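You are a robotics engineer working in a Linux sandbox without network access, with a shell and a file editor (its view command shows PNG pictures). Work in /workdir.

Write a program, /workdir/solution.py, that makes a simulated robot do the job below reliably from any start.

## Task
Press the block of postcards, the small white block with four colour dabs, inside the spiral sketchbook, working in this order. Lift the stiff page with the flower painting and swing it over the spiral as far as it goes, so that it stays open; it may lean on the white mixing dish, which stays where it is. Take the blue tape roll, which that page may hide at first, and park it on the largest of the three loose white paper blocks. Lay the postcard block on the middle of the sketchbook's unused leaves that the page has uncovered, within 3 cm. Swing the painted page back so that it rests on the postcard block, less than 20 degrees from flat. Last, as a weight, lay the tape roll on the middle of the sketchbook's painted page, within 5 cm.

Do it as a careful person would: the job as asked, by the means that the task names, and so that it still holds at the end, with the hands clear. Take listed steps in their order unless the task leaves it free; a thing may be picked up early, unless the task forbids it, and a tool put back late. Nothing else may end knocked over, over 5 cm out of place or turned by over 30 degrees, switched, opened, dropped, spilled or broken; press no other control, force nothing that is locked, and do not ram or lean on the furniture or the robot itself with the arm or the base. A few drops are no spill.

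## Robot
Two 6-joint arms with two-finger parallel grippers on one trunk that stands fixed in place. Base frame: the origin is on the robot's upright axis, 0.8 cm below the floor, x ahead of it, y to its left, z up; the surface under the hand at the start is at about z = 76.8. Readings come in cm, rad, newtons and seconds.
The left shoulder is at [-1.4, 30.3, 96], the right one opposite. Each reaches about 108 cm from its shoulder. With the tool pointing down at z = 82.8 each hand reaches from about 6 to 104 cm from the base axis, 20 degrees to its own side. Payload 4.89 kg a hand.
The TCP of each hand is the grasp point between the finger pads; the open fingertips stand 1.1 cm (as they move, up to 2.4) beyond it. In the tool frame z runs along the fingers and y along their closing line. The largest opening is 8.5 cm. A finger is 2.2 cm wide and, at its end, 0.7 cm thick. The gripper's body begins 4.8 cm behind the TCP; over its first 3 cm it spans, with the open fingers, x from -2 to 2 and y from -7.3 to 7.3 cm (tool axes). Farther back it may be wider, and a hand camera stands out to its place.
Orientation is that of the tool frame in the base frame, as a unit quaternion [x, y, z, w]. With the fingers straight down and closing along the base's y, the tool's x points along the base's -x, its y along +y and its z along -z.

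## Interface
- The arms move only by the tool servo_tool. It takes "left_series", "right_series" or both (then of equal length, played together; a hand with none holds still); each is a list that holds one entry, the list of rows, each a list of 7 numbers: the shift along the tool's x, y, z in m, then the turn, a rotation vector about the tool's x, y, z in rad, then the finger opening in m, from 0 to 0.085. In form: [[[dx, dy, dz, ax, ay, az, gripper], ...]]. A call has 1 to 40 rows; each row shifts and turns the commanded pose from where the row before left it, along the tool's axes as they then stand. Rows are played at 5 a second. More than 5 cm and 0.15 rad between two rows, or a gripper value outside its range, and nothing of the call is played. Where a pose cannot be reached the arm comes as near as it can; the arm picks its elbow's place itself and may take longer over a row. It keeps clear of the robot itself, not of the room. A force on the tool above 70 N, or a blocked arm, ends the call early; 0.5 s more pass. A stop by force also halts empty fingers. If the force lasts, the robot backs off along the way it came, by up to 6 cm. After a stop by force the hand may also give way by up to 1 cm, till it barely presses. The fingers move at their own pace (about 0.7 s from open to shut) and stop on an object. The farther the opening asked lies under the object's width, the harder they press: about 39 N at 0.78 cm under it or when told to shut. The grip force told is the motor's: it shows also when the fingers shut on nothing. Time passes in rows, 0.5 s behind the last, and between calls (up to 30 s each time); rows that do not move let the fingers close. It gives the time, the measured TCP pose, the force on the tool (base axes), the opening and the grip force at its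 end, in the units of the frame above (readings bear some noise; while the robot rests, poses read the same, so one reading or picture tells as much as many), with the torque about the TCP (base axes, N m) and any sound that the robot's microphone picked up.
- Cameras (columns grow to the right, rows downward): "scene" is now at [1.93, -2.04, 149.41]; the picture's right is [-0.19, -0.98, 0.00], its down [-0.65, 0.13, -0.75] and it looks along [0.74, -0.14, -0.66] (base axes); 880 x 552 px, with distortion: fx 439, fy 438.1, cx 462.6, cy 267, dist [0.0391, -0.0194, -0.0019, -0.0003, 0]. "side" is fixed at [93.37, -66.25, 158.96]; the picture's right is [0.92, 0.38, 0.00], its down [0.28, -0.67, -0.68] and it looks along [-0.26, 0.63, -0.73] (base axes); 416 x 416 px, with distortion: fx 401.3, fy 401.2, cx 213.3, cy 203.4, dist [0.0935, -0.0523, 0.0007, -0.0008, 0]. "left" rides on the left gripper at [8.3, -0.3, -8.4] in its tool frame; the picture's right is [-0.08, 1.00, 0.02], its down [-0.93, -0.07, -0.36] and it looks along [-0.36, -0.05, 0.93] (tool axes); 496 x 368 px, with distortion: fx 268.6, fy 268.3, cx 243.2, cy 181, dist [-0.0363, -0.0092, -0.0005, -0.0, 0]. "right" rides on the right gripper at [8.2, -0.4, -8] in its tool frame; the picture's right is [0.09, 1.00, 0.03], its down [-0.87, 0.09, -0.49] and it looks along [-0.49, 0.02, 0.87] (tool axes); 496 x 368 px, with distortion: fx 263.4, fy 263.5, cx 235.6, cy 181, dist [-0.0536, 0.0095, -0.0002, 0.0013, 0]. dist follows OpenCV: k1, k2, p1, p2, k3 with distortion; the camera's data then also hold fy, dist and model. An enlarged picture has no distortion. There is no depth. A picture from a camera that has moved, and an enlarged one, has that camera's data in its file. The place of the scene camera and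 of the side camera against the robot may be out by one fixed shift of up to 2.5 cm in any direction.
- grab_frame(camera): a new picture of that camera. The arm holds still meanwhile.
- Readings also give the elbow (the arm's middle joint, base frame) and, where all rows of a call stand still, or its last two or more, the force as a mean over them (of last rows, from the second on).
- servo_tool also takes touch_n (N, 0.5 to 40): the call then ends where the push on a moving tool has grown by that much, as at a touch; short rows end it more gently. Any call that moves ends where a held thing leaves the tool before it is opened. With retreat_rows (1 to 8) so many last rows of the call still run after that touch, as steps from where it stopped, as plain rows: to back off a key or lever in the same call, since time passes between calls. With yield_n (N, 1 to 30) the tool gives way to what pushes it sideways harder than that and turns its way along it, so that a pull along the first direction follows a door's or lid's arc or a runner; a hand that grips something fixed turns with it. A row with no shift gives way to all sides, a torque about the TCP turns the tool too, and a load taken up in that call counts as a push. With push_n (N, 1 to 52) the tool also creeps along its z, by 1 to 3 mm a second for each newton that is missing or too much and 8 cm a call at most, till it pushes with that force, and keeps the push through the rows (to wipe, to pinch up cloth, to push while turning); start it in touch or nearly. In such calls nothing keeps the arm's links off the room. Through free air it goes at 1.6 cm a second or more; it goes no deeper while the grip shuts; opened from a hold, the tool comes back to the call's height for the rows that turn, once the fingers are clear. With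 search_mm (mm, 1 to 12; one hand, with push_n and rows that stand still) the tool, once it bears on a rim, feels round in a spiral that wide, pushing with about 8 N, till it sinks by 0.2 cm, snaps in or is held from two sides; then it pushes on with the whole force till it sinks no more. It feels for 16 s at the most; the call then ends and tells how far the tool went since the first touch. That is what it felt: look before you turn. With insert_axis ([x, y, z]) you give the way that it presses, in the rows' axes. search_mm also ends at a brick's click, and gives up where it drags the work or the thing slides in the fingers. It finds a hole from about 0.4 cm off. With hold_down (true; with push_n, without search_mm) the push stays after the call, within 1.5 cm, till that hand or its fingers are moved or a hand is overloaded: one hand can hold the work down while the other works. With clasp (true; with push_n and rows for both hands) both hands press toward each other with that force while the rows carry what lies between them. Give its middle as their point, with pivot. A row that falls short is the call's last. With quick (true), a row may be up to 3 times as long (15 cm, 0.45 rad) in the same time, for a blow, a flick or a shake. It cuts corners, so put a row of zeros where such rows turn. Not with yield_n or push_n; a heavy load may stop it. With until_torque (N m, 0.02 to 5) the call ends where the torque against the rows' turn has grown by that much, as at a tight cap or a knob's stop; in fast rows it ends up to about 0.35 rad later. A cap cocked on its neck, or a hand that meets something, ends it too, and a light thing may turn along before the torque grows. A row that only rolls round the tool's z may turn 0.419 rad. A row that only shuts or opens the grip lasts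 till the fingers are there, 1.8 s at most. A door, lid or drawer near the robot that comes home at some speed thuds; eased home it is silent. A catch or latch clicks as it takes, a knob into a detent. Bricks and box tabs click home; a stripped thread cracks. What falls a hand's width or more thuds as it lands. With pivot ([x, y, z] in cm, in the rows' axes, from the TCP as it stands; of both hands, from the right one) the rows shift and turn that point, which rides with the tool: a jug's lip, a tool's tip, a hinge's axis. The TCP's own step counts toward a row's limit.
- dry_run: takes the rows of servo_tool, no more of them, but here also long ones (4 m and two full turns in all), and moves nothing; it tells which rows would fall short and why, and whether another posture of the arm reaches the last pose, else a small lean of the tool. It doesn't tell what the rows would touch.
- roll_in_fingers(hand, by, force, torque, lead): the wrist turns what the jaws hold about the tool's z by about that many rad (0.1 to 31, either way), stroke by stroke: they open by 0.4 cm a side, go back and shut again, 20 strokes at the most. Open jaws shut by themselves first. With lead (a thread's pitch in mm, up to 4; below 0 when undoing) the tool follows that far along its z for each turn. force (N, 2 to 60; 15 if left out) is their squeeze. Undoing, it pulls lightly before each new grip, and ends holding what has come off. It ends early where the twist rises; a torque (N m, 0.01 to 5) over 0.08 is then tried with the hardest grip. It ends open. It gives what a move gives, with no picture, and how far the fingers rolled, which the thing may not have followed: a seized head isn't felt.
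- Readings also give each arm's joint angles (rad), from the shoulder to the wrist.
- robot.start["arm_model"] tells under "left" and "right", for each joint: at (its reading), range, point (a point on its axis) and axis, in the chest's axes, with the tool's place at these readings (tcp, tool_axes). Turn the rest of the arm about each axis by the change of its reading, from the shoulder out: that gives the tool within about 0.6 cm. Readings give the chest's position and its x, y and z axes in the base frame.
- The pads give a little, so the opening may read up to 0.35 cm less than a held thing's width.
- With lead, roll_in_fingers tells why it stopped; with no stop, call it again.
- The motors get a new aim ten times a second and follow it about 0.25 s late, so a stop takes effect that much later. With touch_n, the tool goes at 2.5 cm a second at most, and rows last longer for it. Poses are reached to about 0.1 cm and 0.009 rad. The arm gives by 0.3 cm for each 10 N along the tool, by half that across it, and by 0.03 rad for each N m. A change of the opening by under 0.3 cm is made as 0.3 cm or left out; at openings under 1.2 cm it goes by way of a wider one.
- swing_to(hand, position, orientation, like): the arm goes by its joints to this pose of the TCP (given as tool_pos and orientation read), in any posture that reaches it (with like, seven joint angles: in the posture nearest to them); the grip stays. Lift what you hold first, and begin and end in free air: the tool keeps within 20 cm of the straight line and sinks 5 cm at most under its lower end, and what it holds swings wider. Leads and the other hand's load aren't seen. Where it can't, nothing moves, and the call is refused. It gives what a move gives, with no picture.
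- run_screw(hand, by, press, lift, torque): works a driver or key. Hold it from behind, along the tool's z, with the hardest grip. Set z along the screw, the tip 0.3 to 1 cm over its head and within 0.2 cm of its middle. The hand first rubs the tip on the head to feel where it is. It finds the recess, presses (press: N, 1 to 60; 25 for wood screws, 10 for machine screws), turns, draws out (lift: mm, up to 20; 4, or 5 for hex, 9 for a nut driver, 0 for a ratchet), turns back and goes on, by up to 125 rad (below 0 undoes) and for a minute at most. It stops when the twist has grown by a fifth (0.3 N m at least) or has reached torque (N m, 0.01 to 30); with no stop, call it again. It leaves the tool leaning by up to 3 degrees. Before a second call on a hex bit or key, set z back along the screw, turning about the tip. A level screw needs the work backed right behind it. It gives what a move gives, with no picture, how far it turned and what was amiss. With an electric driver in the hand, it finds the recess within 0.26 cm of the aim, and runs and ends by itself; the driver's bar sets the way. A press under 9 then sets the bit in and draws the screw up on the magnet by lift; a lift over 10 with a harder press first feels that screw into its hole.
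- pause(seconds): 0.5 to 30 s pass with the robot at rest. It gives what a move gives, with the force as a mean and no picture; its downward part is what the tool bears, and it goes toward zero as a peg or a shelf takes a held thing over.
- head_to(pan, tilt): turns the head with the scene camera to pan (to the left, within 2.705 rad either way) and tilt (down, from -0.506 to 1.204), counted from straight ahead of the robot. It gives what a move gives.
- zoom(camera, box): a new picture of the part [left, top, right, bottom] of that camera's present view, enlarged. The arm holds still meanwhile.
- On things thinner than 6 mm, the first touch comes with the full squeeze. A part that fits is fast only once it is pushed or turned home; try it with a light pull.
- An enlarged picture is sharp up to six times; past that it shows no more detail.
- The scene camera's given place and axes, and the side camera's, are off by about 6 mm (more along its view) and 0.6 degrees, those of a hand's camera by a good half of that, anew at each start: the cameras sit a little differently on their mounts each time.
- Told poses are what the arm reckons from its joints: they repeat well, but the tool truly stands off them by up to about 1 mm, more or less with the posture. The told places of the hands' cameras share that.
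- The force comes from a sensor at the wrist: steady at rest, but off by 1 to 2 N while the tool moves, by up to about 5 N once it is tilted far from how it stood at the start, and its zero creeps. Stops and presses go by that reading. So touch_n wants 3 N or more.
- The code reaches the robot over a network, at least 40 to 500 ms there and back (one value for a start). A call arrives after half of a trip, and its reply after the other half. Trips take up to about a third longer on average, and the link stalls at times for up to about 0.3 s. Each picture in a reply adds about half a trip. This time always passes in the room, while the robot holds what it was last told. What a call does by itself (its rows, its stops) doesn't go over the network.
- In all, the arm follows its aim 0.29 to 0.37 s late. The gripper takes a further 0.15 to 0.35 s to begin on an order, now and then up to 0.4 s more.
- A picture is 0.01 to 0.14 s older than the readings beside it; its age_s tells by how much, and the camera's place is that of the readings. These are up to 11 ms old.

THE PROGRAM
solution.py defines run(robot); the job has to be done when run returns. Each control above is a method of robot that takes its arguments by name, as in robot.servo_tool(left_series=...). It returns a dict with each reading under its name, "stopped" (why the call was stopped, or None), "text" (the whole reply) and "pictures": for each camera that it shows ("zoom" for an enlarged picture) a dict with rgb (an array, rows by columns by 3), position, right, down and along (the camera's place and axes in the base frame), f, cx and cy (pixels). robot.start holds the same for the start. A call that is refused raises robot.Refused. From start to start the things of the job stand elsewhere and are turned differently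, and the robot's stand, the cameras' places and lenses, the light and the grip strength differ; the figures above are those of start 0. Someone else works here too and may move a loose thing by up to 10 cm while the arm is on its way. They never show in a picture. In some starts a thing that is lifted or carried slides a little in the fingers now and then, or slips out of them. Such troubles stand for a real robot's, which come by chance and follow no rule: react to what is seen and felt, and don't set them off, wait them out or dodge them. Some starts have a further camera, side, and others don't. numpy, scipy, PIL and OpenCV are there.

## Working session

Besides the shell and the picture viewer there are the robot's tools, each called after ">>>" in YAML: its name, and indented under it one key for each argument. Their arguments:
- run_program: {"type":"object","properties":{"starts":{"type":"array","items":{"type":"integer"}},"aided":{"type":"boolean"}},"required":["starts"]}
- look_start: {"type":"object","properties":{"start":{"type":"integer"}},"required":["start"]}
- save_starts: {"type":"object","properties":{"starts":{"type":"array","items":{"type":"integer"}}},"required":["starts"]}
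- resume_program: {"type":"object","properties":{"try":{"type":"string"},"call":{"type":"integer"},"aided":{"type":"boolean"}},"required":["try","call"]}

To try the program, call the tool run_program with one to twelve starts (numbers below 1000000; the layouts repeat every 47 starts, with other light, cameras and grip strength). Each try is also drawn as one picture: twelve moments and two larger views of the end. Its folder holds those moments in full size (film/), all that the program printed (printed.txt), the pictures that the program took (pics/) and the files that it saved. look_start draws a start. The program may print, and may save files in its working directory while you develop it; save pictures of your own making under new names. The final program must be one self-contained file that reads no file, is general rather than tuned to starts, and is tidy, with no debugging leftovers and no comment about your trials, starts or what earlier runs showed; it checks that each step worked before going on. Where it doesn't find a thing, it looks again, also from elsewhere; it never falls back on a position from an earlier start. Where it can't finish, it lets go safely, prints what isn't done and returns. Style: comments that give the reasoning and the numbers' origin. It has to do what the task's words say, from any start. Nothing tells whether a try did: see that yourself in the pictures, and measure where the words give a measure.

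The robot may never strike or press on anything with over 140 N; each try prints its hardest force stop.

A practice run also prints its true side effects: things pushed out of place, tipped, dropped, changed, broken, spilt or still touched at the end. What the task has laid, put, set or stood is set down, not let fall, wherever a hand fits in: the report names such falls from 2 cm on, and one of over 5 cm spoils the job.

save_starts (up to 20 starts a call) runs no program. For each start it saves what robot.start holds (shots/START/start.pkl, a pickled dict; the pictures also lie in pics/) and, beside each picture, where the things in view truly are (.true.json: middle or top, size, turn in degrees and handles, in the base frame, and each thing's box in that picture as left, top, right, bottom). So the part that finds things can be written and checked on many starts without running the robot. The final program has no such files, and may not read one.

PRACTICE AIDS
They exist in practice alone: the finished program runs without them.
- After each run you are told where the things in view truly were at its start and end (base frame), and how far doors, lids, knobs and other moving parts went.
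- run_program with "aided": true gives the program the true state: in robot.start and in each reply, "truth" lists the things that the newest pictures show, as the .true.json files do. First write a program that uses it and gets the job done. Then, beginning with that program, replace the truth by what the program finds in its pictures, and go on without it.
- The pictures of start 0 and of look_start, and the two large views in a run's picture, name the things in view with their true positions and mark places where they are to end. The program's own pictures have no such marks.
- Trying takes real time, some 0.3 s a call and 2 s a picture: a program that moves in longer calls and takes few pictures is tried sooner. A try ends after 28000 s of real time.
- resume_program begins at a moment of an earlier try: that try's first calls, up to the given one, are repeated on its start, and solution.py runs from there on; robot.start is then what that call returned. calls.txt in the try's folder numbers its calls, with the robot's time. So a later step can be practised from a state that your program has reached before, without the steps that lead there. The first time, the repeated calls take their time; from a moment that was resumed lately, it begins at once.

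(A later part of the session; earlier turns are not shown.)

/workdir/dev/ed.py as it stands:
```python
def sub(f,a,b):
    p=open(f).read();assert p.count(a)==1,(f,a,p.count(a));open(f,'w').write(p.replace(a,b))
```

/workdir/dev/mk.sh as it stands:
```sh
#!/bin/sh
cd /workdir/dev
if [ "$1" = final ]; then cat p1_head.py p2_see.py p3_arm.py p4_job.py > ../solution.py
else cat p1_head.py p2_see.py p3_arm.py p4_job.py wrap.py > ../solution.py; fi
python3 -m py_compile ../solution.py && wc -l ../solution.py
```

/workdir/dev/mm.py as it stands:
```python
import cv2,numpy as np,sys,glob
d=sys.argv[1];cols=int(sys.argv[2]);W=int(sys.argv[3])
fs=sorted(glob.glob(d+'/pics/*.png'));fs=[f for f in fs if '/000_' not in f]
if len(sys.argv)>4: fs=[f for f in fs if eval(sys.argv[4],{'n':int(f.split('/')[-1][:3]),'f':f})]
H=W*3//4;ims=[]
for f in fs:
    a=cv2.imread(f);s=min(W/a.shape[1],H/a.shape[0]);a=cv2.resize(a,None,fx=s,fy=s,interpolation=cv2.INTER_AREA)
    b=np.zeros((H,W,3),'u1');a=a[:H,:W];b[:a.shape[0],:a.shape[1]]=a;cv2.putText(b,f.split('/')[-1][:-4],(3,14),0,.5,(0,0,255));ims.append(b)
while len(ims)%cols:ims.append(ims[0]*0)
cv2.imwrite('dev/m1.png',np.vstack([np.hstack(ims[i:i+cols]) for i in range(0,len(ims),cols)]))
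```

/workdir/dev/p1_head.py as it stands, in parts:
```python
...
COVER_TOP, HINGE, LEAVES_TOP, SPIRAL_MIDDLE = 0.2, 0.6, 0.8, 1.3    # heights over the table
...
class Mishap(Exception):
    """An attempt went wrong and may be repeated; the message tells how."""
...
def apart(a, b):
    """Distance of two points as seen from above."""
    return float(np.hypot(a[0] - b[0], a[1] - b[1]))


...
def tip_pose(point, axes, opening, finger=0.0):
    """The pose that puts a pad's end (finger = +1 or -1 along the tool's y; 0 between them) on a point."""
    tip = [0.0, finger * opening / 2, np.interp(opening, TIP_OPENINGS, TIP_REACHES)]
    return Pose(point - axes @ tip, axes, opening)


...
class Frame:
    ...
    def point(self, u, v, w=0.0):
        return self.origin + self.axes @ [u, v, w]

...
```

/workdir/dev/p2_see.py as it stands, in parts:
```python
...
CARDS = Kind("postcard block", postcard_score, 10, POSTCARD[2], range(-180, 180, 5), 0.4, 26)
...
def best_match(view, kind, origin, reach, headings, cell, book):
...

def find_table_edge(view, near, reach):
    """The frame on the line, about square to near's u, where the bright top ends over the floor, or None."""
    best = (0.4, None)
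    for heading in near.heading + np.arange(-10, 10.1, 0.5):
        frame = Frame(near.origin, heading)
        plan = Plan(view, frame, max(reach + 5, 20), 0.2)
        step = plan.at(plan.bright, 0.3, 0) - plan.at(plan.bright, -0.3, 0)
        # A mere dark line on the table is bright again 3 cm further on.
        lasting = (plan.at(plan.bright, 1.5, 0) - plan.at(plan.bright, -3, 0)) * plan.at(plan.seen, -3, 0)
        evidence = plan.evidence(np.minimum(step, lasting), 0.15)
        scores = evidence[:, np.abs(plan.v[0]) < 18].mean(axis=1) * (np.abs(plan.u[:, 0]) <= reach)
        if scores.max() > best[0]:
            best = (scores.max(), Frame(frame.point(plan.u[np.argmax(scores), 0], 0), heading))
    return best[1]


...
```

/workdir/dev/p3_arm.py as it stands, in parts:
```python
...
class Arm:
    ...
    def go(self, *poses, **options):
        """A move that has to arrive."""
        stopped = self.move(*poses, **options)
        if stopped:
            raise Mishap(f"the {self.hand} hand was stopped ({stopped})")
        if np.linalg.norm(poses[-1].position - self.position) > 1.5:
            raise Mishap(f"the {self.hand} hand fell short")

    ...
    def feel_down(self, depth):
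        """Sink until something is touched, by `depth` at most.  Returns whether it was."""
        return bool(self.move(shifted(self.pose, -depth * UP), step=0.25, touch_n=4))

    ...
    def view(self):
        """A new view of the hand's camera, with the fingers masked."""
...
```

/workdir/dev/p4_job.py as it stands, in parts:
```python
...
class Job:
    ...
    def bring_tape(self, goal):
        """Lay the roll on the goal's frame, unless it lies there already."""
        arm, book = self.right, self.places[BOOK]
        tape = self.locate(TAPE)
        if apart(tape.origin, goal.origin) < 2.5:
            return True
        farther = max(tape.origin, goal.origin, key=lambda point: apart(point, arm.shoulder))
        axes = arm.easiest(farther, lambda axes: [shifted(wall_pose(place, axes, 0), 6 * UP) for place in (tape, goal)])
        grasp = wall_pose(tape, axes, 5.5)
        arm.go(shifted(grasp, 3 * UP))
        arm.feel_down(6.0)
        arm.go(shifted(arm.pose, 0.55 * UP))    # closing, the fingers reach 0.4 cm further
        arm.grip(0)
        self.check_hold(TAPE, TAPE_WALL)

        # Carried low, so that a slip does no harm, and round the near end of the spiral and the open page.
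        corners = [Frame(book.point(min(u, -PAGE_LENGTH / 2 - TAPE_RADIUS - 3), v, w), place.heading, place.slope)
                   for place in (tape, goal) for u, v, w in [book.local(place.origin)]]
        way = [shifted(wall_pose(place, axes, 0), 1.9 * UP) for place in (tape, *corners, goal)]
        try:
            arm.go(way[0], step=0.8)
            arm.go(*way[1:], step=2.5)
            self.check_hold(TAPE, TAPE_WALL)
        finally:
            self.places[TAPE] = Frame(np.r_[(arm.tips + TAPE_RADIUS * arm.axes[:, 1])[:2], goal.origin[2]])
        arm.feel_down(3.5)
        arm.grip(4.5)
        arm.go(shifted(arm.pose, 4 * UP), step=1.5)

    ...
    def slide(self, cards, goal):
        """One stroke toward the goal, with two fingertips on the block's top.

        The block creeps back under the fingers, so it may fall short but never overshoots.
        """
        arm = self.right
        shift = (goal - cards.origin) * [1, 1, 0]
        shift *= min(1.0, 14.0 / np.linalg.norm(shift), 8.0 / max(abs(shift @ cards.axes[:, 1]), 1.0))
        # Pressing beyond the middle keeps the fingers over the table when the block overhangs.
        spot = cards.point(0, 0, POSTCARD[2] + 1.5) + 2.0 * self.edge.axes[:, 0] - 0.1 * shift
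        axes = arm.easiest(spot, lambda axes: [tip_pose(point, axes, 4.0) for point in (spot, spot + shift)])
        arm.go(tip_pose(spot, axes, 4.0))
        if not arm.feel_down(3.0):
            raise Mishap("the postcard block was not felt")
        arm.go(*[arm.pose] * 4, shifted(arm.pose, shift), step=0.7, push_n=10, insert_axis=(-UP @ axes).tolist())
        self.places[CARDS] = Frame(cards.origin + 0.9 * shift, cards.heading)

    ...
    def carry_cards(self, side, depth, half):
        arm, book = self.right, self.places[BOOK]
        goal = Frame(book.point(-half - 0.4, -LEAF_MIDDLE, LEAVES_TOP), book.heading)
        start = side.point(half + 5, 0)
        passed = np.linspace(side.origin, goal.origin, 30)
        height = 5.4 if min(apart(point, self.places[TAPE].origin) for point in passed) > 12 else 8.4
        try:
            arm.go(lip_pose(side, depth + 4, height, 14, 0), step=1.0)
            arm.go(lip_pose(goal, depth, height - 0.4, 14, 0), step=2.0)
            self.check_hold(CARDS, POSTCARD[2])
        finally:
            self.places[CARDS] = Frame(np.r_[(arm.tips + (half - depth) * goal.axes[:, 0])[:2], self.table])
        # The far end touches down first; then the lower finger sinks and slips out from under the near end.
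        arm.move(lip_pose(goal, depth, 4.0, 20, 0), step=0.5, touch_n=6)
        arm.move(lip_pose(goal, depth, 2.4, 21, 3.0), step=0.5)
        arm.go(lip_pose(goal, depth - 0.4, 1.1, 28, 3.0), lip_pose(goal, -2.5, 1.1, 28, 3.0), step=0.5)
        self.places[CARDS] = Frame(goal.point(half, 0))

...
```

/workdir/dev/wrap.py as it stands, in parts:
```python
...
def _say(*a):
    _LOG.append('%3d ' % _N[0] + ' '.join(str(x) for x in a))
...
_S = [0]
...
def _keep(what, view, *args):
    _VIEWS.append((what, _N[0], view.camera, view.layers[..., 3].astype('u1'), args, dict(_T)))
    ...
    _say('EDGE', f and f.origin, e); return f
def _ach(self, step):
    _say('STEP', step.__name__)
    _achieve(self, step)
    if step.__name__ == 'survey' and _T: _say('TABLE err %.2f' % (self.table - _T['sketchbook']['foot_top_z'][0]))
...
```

View /workdir/runs/014_start1/film.png

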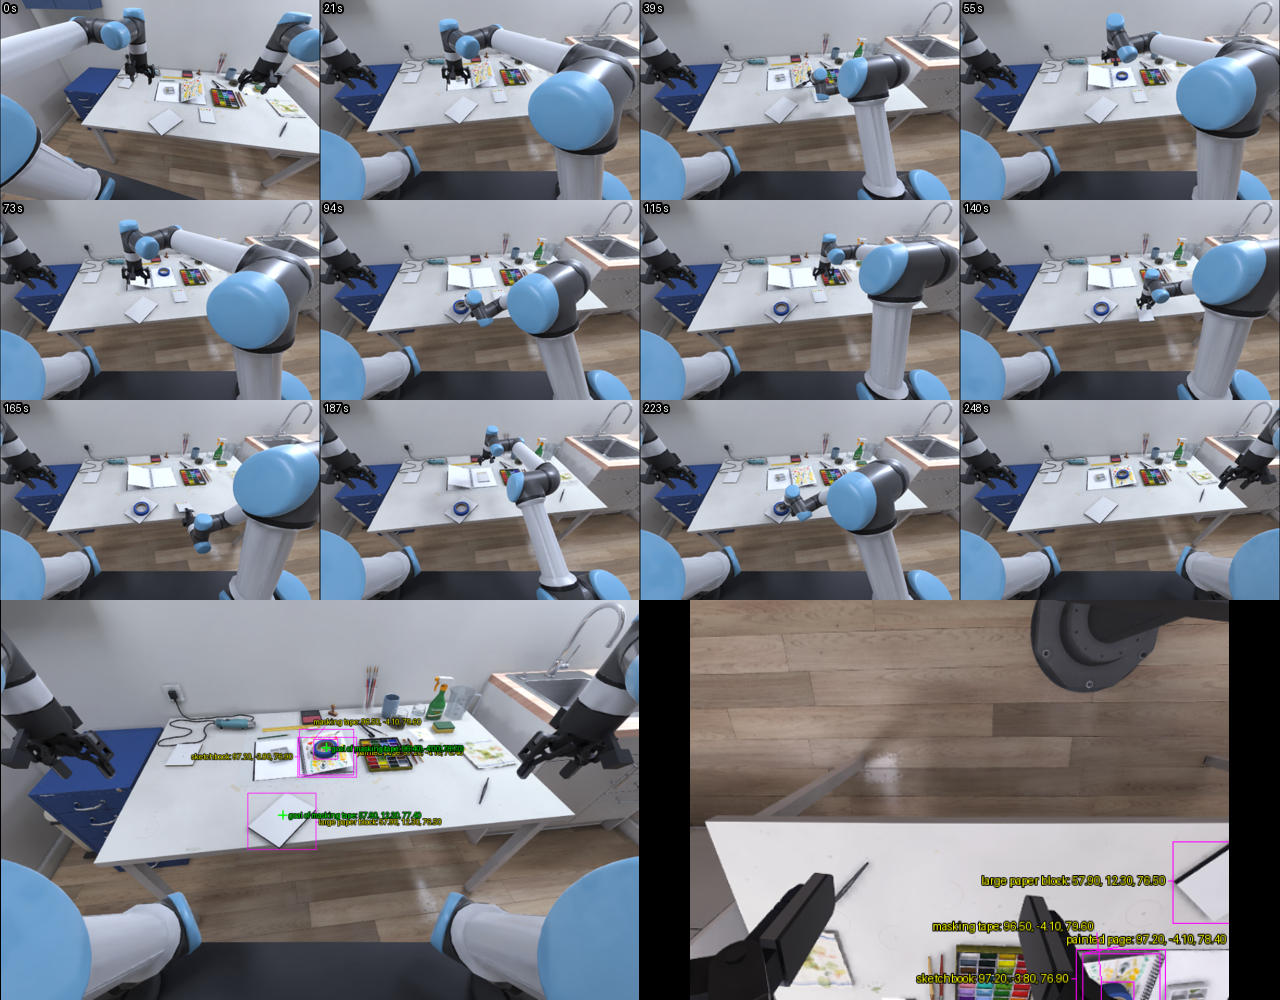

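```bash
cd /workdir/dev; grep -h -A8 "reach 6" ../runs/014_start[02]/log.txt | grep -v FIND | sed 's/servo_tool right//' | cut -c1-170; grep -h "FIND postcard" ../runs/014_start[02]/log.txt; python3 - <<'E'
from ed import sub
sub('p2_see.py','''def find_table_edge(''','''def still_there(view, kind, frame):
    """Whether a place still explains best what little shows of a thing from close by."""
    _, best = best_match(view, kind, frame.point(0, 0, kind.top), 11, [frame.heading], 0.2, None)
    return apart(best.origin, frame.origin) < 1.2


def find_table_edge(''')
sub('p4_job.py','''[tip_pose(point, axes, 4.0) for point in (spot, spot + shift)])
        arm.go(tip_pose(spot, axes, 4.0))
        if not arm.feel_down(3.0):
            raise Mishap("the postcard block was not felt")
''','''[tip_pose(point, axes, 5.5) for point in (spot, spot + shift)])
        arm.go(tip_pose(spot, axes, 5.5))
        if not (arm.feel_down(3.0) and still_there(arm.view(), CARDS, cards)):
            raise Mishap("the postcard block is not under the fingers as it was seen")
''')
sub('p4_job.py','''        start = side.point(half + 5, 0)
''','')
sub('p4_job.py','height = 5.4 if','height = 6.1 if')
sub('p4_job.py','> 12 else 8.4','> 12 else 8.5')
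sub('p4_job.py','depth + 4, height, 14, 0','depth + 4, height, 12, 0')
sub('p4_job.py','depth, height - 0.4, 14, 0','depth, height - LEAVES_TOP, 12, 0')
sub('p4_job.py','''        arm.feel_down(6.0)
''','''        arm.feel_down(6.0)
        if arm.position[2] > grasp.position[2] + 1.3:
            raise Mishap("a finger came down on top of the tape roll")
''')
sub('wrap.py','''def _ach(''','''_still = still_there
def still_there(view, kind, frame):
    r = _still(view, kind, frame); _keep('still', view, kind.name, frame.origin.copy(), frame.heading)
    _say('STILL', r, 'score %.2f' % _S[0]); return r
def _ach(''')
E
./mk.sh
```

```text
 67      t 140.5 [38.73, -22.73, 82.47] F [-0.2, 1.4, -2.0] op 4.52 {}  
 68      t 146.3 [42.94, -22.66, 81.2] F [0.2, 0.3, -4.5] op 3.52 {'touch_n': 8}  
 68        postcard block moved [0.5 0.  1.4] to [49.3, -22.4, 78.6] {'yaw': -89.0, 'tilt': 11, 'foot_top_z': [76.8, 80.4]}
 69      t 147.9 [42.95, -22.66, 81.2] F [0.0, 0.7, -4.0] op 0.8 {}  
 69        postcard block moved [0.4 0.  0.6] to [49.7, -22.4, 79.2] {'yaw': -89.0, 'tilt': 15, 'foot_top_z': [76.8, 81.7]}
 70      t 149.4 [46.15, -22.64, 82.72] F [0.0, 0.1, -5.0] op 0.8 {}  
 70        postcard block moved [3.2 0.  1.3] to [52.9, -22.4, 80.5] {'yaw': -89.0, 'tilt': 19, 'foot_top_z': [77.9, 83.2]}
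 71      t 154.2 [85.55, -16.33, 83.26] F [-0.2, -0.3, -5.0] op 0.8 {}  
--
 68      t 136.3 [41.02, -13.22, 81.2] F [0.2, 1.0, -0.4] op 4.51 {}  
 69      t 141.9 [45.2, -12.64, 80.02] F [0.2, 1.8, -0.2] op 3.55 {'touch_n': 8}  
 69        postcard block moved [0.5 0.1 1.5] to [51.4, -11.8, 77.4] {'yaw': -83.0, 'tilt': 11, 'foot_top_z': [75.5, 79.2]}
 70      t 143.4 [45.2, -12.64, 80.02] F [0.4, 1.6, -0.2] op 0.81 {}  
 70        postcard block moved [0.5 0.1 0.6] to [51.9, -11.7, 78.0] {'yaw': -83.0, 'tilt': 16, 'foot_top_z': [75.5, 80.4]}
 71      t 145.0 [48.23, -12.27, 81.62] F [0.9, 1.7, -0.9] op 0.81 {}  
 71        postcard block moved [3.  0.4 1.4] to [54.9, -11.3, 79.4] {'yaw': -83.0, 'tilt': 19, 'foot_top_z': [76.7, 82.0]}
 72      t 150.0 [87.22, -2.66, 82.12] F [0.6, 2.1, -1.2] op 0.81 {}  
  4 FIND postcard block reach 45 score 0.78 [ 62.2 -29.2  76.5] err [ 2.9 -2. ] 0.2
 39 FIND postcard block reach 13 score 0.66 [ 59.  -27.1  76.8] err [-0.3  0.1] 1.0
 41 FIND postcard block reach 13 score 0.66 [ 59.  -27.2  76.8] err [-0.3 -0. ] 1.0
 47 FIND postcard block reach 13 score 0.67 [ 59.  -27.1  76.8] err [-0.3  0.1] 0.2
 52 FIND postcard block reach 13 score 0.65 [ 49.7 -23.8  76.8] err [-0.3 -0. ] -0.2
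 57 FIND postcard block reach 13 score 0.67 [ 48.6 -23.9  76.8] err [-0.4  0. ] 0.7
 62 FIND postcard block reach 13 score 0.67 [ 48.4 -22.3  76.8] err [-0.4  0.1] -0.2
 66 FIND postcard block reach 6 score 0.56 [ 49.  -22.8  76.8] err [ 0.2 -0.4] 0.7
 78 FIND postcard block reach 13 score 0.67 [ 92.3 -16.3  77.6] err [-0.3 -0.2] -0.2
  4 FIND postcard block reach 45 score 0.86 [57.8 -9.7 76.5] err [-0.5  1.6] -0.2
 47 FIND postcard block reach 13 score 0.88 [ 58.3 -11.1  75.6] err [-0.   0.2] 0.7
 53 FIND postcard block reach 13 score 0.88 [ 58.3 -11.   75.6] err [-0.   0.3] 0.7
 58 FIND postcard block reach 13 score 0.88 [ 51.6 -11.6  75.6] err [-0.   0.2] -0.3
 63 FIND postcard block reach 13 score 0.88 [ 51.  -11.6  75.6] err [0.1 0.3] 0.5
 67 FIND postcard block reach 6 score 0.73 [ 50.8 -12.1  75.6] err [-0.1 -0.2] 0.5
 79 FIND postcard block reach 13 score 0.84 [94.3 -1.6 76.4] err [0.  0.2] 0.5
894 ../solution.py
```

>>> run_program:
  starts: [3,4,10,13,19,39]
  aided: true

```text
start 3: the program ran to its end; ended at 238 s after 105 calls; force stops 0; side effects: none; picture: runs/015_start3/film.png
truly, at the start (base frame, cm): painted page middle [92.4, -17.5, 83.0], turned to 28.2 degrees (shut 0.0, open 180.0); masking tape middle [92.1, -18.0, 79.0], turned -96.0 degrees; large paper block middle [56.6, 4.0, 77.5], turned 44.0 degrees; postcard block middle [65.9, -24.3, 77.3], turned -96.0 degrees; sketchbook middle [92.3, -18.5, 77.8], turned -96.0 degrees; forest green paint pan middle [75.3, -44.2, 77.7], turned -96.0 degrees; ochre yellow paint pan middle [75.7, -39.8, 77.7], turned -95.0 degrees; white paint pan middle [74.9, -48.7, 77.7], turned -95.0 degrees; pine green paint pan middle [78.0, -44.6, 77.7], turned -95.0 degrees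; crimson paint pan middle [76.2, -35.3, 77.7], turned -96.0 degrees; lemon yellow paint pan middle [78.5, -40.0, 77.7], turned -95.0 degrees; blue grey paint pan middle [77.6, -49.1, 77.7], turned -96.0 degrees; rose madder paint pan middle [78.9, -35.5, 77.7], turned -95.0 degrees; black paint pan middle [80.7, -44.9, 77.7], turned -96.0 degrees; olive green paint pan middle [81.2, -40.4, 77.7], turned -95.0 degrees; raw umber paint pan middle [80.3, -49.3, 77.7], turned -96.0 degrees
truly, at the end (base frame, cm): painted page middle [92.5, -18.8, 79.4], turned to 8.4 degrees (shut 0.0, open 180.0); masking tape middle [92.2, -18.2, 80.6], turned -98.0 degrees; large paper block middle [56.6, 4.0, 77.5], turned 44.0 degrees; postcard block middle [92.4, -18.4, 78.1], turned -96.0 degrees; sketchbook middle [92.6, -18.5, 77.8], turned -95.0 degrees
truly, parts that move: painted page turns from 0 (shut) to 180 (open) degrees: 28.2 at the start, 8.4 to 158 on the way, 8.4 at the end; sketchbook cover turns from 0 (shut) to 180 (open) degrees: 180 at the start, 180 to 180 on the way, 180 at the end
104 The postcard block is pressed in the sketchbook, under the tape roll.

start 4: the program ran to its end; ended at 254 s after 117 calls; force stops 0; side effects: none; picture: runs/015_start4/film.png
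truly, at the start (base frame, cm): painted page middle [92.7, 3.2, 82.9], turned to 28.2 degrees (shut 0.0, open 180.0); masking tape middle [92.5, 2.6, 78.9], turned -84.0 degrees; large paper block middle [56.9, 27.0, 77.3], turned 122.0 degrees; postcard block middle [56.9, -3.9, 77.2], turned -84.0 degrees; sketchbook middle [92.8, 2.2, 77.7], turned -83.0 degrees
truly, at the end (base frame, cm): painted page middle [93.2, 2.0, 79.3], turned to 8.7 degrees (shut 0.0, open 180.0); masking tape middle [92.1, 2.2, 80.6], turned -68.0 degrees; large paper block middle [56.9, 27.0, 77.3], turned 122.0 degrees; postcard block middle [92.5, 2.4, 78.0], turned -83.0 degrees; sketchbook middle [93.2, 2.2, 77.7], turned -83.0 degrees
truly, parts that move: painted page turns from 0 (shut) to 180 (open) degrees: 28.2 at the start, 8.7 to 161.3 on the way, 8.7 at the end; sketchbook cover turns from 0 (shut) to 180 (open) degrees: 180 at the start, 180 to 180 on the way, 180 at the end
32 Once more, because the right hand was stopped (stopped in row 11 (right hand): the held thing left the tool; the commanded pose is now the measured one).
73 Once more, because the right hand was stopped (stopped in row 3 (right hand): the held thing left the tool; the commanded pose is now the measured one).
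116 The postcard block is pressed in the sketchbook, under the tape roll.

start 10: the program ran to its end; ended at 247 s after 113 calls; force stops 0; side effects: none; picture: runs/015_start10/film.png
truly, at the start (base frame, cm): painted page middle [91.1, -3.2, 82.3], turned to 28.2 degrees (shut 0.0, open 180.0); masking tape middle [91.0, -3.8, 78.3], turned -86.0 degrees; large paper block middle [52.0, 15.2, 76.8], turned -106.0 degrees; postcard block middle [68.7, -16.2, 76.7], turned -86.0 degrees; sketchbook middle [91.2, -4.2, 77.2], turned -86.0 degrees
truly, at the end (base frame, cm): painted page middle [91.4, -4.5, 78.7], turned to 8.0 degrees (shut 0.0, open 180.0); masking tape middle [90.7, -4.5, 80.0], turned -70.0 degrees; large paper block middle [52.0, 15.2, 76.8], turned -106.0 degrees; postcard block middle [91.0, -4.5, 77.5], turned -86.0 degrees; sketchbook middle [91.4, -4.3, 77.2], turned -86.0 degrees
truly, parts that move: painted page turns from 0 (shut) to 180 (open) degrees: 28.2 at the start, 8 to 160.8 on the way, 8 at the end; sketchbook cover turns from 0 (shut) to 180 (open) degrees: 180 at the start, 180 to 180 on the way, 180 at the end
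26 Once more, because a finger came down on top of the tape roll.
112 The postcard block is pressed in the sketchbook, under the tape roll.

start 13: the program ran to its end; ended at 251 s after 110 calls; force stops 0; side effects: wash block was pushed out of place; picture: runs/015_start13/film.png
truly, at the start (base frame, cm): painted page middle [94.4, -23.1, 82.4], turned to 28.2 degrees (shut 0.0, open 180.0); masking tape middle [94.1, -23.7, 78.4], turned -96.0 degrees; large paper block middle [65.2, -10.5, 76.9], turned -92.0 degrees; postcard block middle [52.9, -26.7, 76.8], turned -96.0 degrees; sketchbook middle [94.3, -24.2, 77.3], turned -95.0 degrees
truly, at the end (base frame, cm): painted page middle [94.4, -24.4, 78.7], turned to 7.6 degrees (shut 0.0, open 180.0); masking tape middle [94.1, -24.5, 80.0], turned -104.0 degrees; large paper block middle [59.4, -0.1, 76.9], turned -61.0 degrees; postcard block middle [93.6, -24.6, 77.6], turned -95.0 degrees; sketchbook middle [94.5, -24.2, 77.3], turned -95.0 degrees
truly, parts that move: painted page turns from 0 (shut) to 180 (open) degrees: 28.2 at the start, 7.6 to 157.6 on the way, 7.6 at the end; sketchbook cover turns from 0 (shut) to 180 (open) degrees: 180 at the start, 180 to 180 on the way, 180 at the end
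109 The postcard block is pressed in the sketchbook, under the tape roll.

start 19: the program ran to its end; ended at 151 s after 79 calls; force stops 0; side effects: none; picture: runs/015_start19/film.png
truly, at the start (base frame, cm): painted page middle [90.2, -16.3, 82.4], turned to 28.2 degrees (shut 0.0, open 180.0); masking tape middle [90.0, -16.8, 78.4], turned -91.0 degrees; large paper block middle [59.1, 13.1, 76.9], turned 174.0 degrees; postcard block middle [64.2, -20.1, 76.7], turned -91.0 degrees; sketchbook middle [90.2, -17.3, 77.2], turned -91.0 degrees
truly, at the end (base frame, cm): painted page middle [90.6, 3.8, 80.2], turned to 161.4 degrees (shut 0.0, open 180.0); masking tape middle [58.7, 13.1, 78.7], turned -89.0 degrees; large paper block middle [59.1, 13.1, 76.9], turned 174.0 degrees; postcard block middle [64.2, -20.1, 76.7], turned -91.0 degrees; sketchbook middle [90.3, -17.4, 77.2], turned -91.0 degrees
truly, parts that move: painted page turns from 0 (shut) to 180 (open) degrees: 28.2 at the start, 28.2 to 161.4 on the way, 161.4 at the end; sketchbook cover turns from 0 (shut) to 180 (open) degrees: 180 at the start, 180 to 180 on the way, 180 at the end
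48 Once more, because the postcard block is not under the fingers as it was seen.
53 Once more, because the postcard block is not under the fingers as it was seen.
58 Once more, because the postcard block is not under the fingers as it was seen.
63 Once more, because the postcard block is not under the fingers as it was seen.
68 Once more, because the postcard block is not under the fingers as it was seen.
73 Once more, because the postcard block is not under the fingers as it was seen.
78 Once more, because the postcard block is not under the fingers as it was seen.
78 Stopped: it did not work in seven attempts.  Not done: laying the postcard block on the leaves, swinging the page back, laying the tape roll on the page.

start 39: the program ran to its end; ended at 176 s after 59 calls; force stops 0; side effects: none; picture: runs/015_start39/film.png
truly, at the start (base frame, cm): painted page middle [99.2, -0.7, 82.3], turned to 28.2 degrees (shut 0.0, open 180.0); masking tape middle [99.0, -1.3, 78.3], turned -87.0 degrees; large paper block middle [69.6, 12.2, 76.8], turned -114.0 degrees; postcard block middle [64.7, -13.5, 76.6], turned -87.0 degrees; sketchbook middle [99.2, -1.7, 77.2], turned -86.0 degrees
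truly, at the end (base frame, cm): painted page middle [99.2, -0.7, 82.3], turned to 28.2 degrees (shut 0.0, open 180.0); masking tape middle [99.0, -1.3, 78.3], turned -87.0 degrees; large paper block middle [69.6, 12.2, 76.8], turned -114.0 degrees; postcard block middle [64.7, -13.5, 76.6], turned -87.0 degrees; sketchbook middle [99.2, -1.7, 77.2], turned -86.0 degrees
truly, parts that move: painted page turns from 0 (shut) to 180 (open) degrees: 28.2 at the start, 28.2 to 28.2 on the way, 28.2 at the end
9 Once more, because the right hand fell short.
15 Once more, because the right hand fell short.
21 Once more, because the right hand fell short.
29 Once more, because the right hand fell short.
44 Once more, because the right hand fell short.
52 Once more, because the right hand fell short.
58 Once more, because the right hand fell short.
58 Stopped: it did not work in seven attempts.  Not done: finding the things, opening the painted page, parking the tape roll on the large block, laying the postcard block on the leaves, swinging the page back, laying the tape roll on the page.
```

```bash
cd /workdir; cat > dev/lg.sh <<'E'
#!/bin/sh
# lg.sh run from to
awk -v a=$2 -v b=$3 '$1>=a && $1<=b' /workdir/runs/$1/log.txt | sed 's/servo_tool right//; s/(right hand): the force on the tool changed.*/touch/; s/foot_top_z/z/; s/  */ /g' | cut -c1-160
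E
chmod +x dev/lg.sh; grep -n "large paper block moved" runs/015_start13/log.txt | cut -c1-200; dev/lg.sh 015_start13 24 38; echo; dev/lg.sh 015_start19 44 49; echo; dev/lg.sh 015_start39 3 16; grep -h STILL runs/015*/log.txt | tr '\n' ';'; dev/lg.sh 015_start4 70 77; python3 dev/mm.py runs/015_start19 4 400 '54<n<72'
```

```text
42: 30        large paper block moved [-5.7 10.3  0. ] to [59.5, -0.2, 76.9] {'yaw': -61.0, 'tilt': 0, 'foot_top_z': [76.4, 77.5]}
 24 FIND tape roll reach 13 score 0.75 [ 94.5 -23.9 77.2] err [ 0.3 -0.2] 0.0
 25 t 63.2 [94.55, -28.44, 82.8] F [0.0, 0.1, 0.4] op 5.5 {} 
 26 t 67.3 [94.53, -28.45, 79.21] F [-0.4, -0.3, 1.3] op 5.5 {'touch_n': 4} in row 17 touch
 27 t 68.4 [94.55, -28.47, 79.74] F [-0.2, -0.1, -0.4] op 5.5 {} 
 28 t 70.3 [94.54, -28.46, 79.73] F [-0.3, 0.3, -0.3] op 1.79 {} 
 28 masking tape moved [ 0.3 -0.1 0. ] to [94.5, -23.8, 78.4] {'yaw': -100.0, 'tilt': 0, 'z': [77.2, 79.7]}
 29 t 71.7 [94.58, -28.68, 81.66] F [0.1, 0.2, -1.3] op 1.79 {} 
 29 masking tape moved [ 0.1 -0.2 2. ] to [94.6, -24.0, 80.4] {'yaw': -100.0, 'tilt': 0, 'z': [79.1, 81.6]}
 30 t 76.0 [65.2, -15.6, 81.93] F [0.1, -1.2, -1.2] op 1.54 {} 
 30 masking tape moved [-28.2 13. -2. ] to [66.4, -11.0, 78.4] {'yaw': -106.0, 'tilt': 5, 'z': [76.5, 80.2]}
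 30 large paper block moved [-5.7 10.3 0. ] to [59.5, -0.2, 76.9] {'yaw': -61.0, 'tilt': 0, 'z': [76.4, 77.5]}
 31 t 77.5 [65.24, -15.54, 81.65] F [0.2, -0.6, -0.4] op 0.0 {'touch_n': 4} in row 4 touch
 31 masking tape moved [ 0.2 0.1 -0.8] to [66.6, -10.9, 77.6] {'yaw': -103.0, 'tilt': 0, 'z': [76.4, 78.9]}
 32 t 79.2 [65.23, -15.53, 81.65] F [-0.2, -0.3, 0.1] op 4.45 {} 
 33 t 80.6 [65.19, -15.54, 85.58] F [-0.2, -0.2, -0.2] op 4.45 {} 
 34 t 82.8 [61.76, -10.74, 104.19] F [0.0, 0.1, -0.3] op 8.48 {} 
 35 FIND large paper block reach 13 score 0.51 [59.4 -0.2 76.4] err [-0.1 -0.1] -0.5
 36 t 85.9 [55.99, 0.09, 104.24] F [0.2, -0.6, 0.2] op 8.48 {} 
 37 FIND large paper block reach 13 score 0.79 [59.4 -0.5 76.4] err [-0.1 -0.4] 0.0
 38 t 89.2 [65.99, -9.88, 91.94] F [-0.1, 0.1, 0.4] op 8.48 {} 

 44 t 99.5 [64.04, -20.59, 92.77] F [-0.2, 0.0, 0.4] op 8.48 {} 
 45 FIND postcard block reach 13 score 0.84 [ 63.9 -20. 76.2] err [-0.3 0.1] -0.7
 46 t 101.7 [67.39, -20.0, 80.56] F [0.4, 0.5, 0.6] op 5.48 {} 
 47 t 104.1 [67.39, -20.02, 79.09] F [-0.3, 0.7, 1.1] op 5.48 {'touch_n': 4} in row 9 touch
 48 STILL False score 0.05
 48 SAYS Once more, because the postcard block is not under the fingers as it was seen.
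 49 t 106.3 [63.98, -20.59, 92.71] F [-0.1, 0.2, -0.4] op 8.52 {} 

 4 FIND sketchbook reach 45 score 0.74 [95. 9.2 76.5] err [-3.6 0.3] 0.0
 4 FIND large paper block reach 45 score 0.40 [114.8 -13.2 76.5] err [ 45.2 -25.4] 46.0
 4 FIND postcard block reach 45 score 0.87 [ 62. -13. 76.5] err [-2.7 0.5] 0.3
 5 t 18.9 [100.51, -16.88, 100.88] F [-0.9, 1.1, -0.3] op 8.53 {} 
 6 FIND large paper block reach 13 score 0.42 [120.1 -16.6 76.5] err [ 50.5 -28.8] 62.5
 7 t 21.8 [101.85, -20.5, 98.06] F [-0.6, 1.8, 0.5] op 8.53 {} 
 8 FIND large paper block reach 13 score 0.42 [120.8 -16.1 76.5] err [ 51.2 -28.3] 63.0
 9 t 25.0 [105.1, -19.68, 95.22] F [-0.4, 0.6, 0.0] op 4.53 {} 
 9 SAYS Once more, because the right hand fell short.
 10 t 30.4 [39.99, -48.05, 114.23] F [0.0, 0.5, -0.1] op 8.53 {} 
 12 FIND sketchbook reach 45 score 0.74 [95. 9.1 76.5] err [-3.6 0.2] 0.0
 12 FIND large paper block reach 45 score 0.38 [102.9 -34.8 76.5] err [ 33.3 -47. ] 30.0
 12 FIND postcard block reach 45 score 0.88 [ 62. -13. 76.5] err [-2.7 0.5] 0.3
 13 t 41.8 [92.57, -35.47, 102.9] F [-0.6, 0.4, 0.3] op 8.53 {} 
 14 FIND large paper block reach 13 score 0.36 [105.1 -33.3 76.5] err [ 35.5 -45.5] -61.5
 15 t 44.6 [99.2, -34.28, 92.01] F [-0.5, 0.5, 0.1] op 4.53 {} 
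 15 SAYS Once more, because the right hand fell short.
 16 t 49.6 [40.0, -48.19, 114.12] F [0.1, 0.2, -0.3] op 8.53 {} 
 56 STILL True score 0.17; 62 STILL True score 0.13; 68 STILL True score 0.23; 65 STILL True score 0.10; 48 STILL False score 0.05; 53 STILL False score 0.05; 58 STILL False score 0.05; 63 STILL False score 0.05; 68 STILL False score 0.05; 73 STILL False score 0.04; 78 STILL False score 0.05; 48 STILL True score 0.18; 54 STILL True score 0.22; 60 STILL True score 0.21; 65 STILL True score 0.15; 71 STILL True score 0.18; 70 t 140.6 [51.41, -5.34, 79.53] F [0.0, -0.3, 1.4] op 5.53 {'touch_n': 4} in row 9 touch
 71 STILL True score 0.18
 72 t 143.4 [50.77, -5.39, 79.63] F [0.4, -1.5, 12.7] op 5.0 {'push_n': 10} 
 72 postcard block moved [-0.4 0. 0. ] to [49.5, -5.8, 77.2] {'yaw': -84.0, 'tilt': 0, 'z': [76.8, 77.6]}
 73 t 144.5 [50.68, -5.41, 85.73] F [0.7, -0.3, 0.0] op 5.53 {} in row 3 (right hand): the held thing left the tool; the commanded 
 73 SAYS Once more, because the right hand was stopped (stopped in row 3 (right hand): the held thing left the tool; the commanded pose is now the measured one)
 74 t 146.0 [49.05, -5.86, 93.11] F [0.0, -0.3, 0.2] op 8.53 {} 
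 75 FIND postcard block reach 13 score 0.88 [48.9 -5.5 76.7] err [-0.6 0.3] 0.7
 76 t 149.0 [58.03, -21.09, 110.0] F [0.2, -0.5, -0.9] op 8.53 {} 
 77 swing_to right t 153.7 [58.0, -21.05, 109.96] F [0.0, 0.1, 0.1] op 8.53 {} 
```

View /workdir/dev/m1.png

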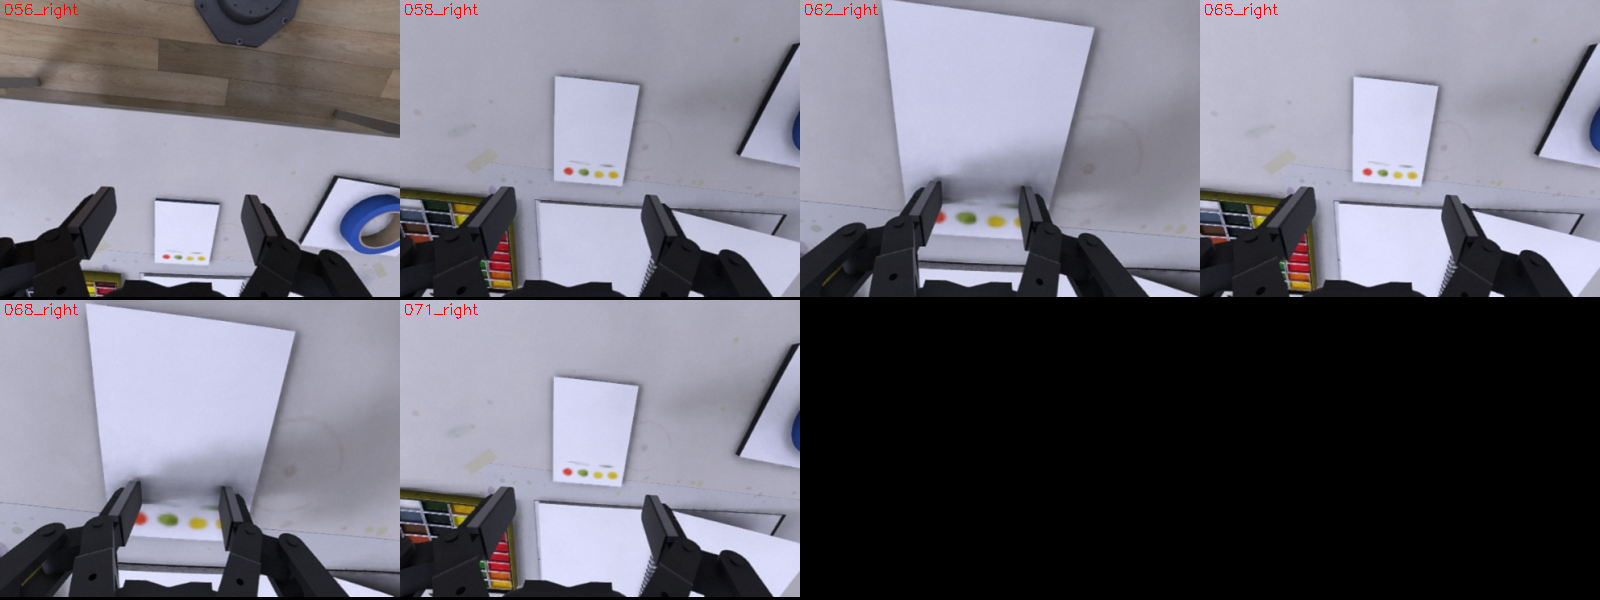

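```bash
cd /workdir; python3 dev/mm.py runs/015_start39 2 800 'n<20'
```

```text
(no output)
```

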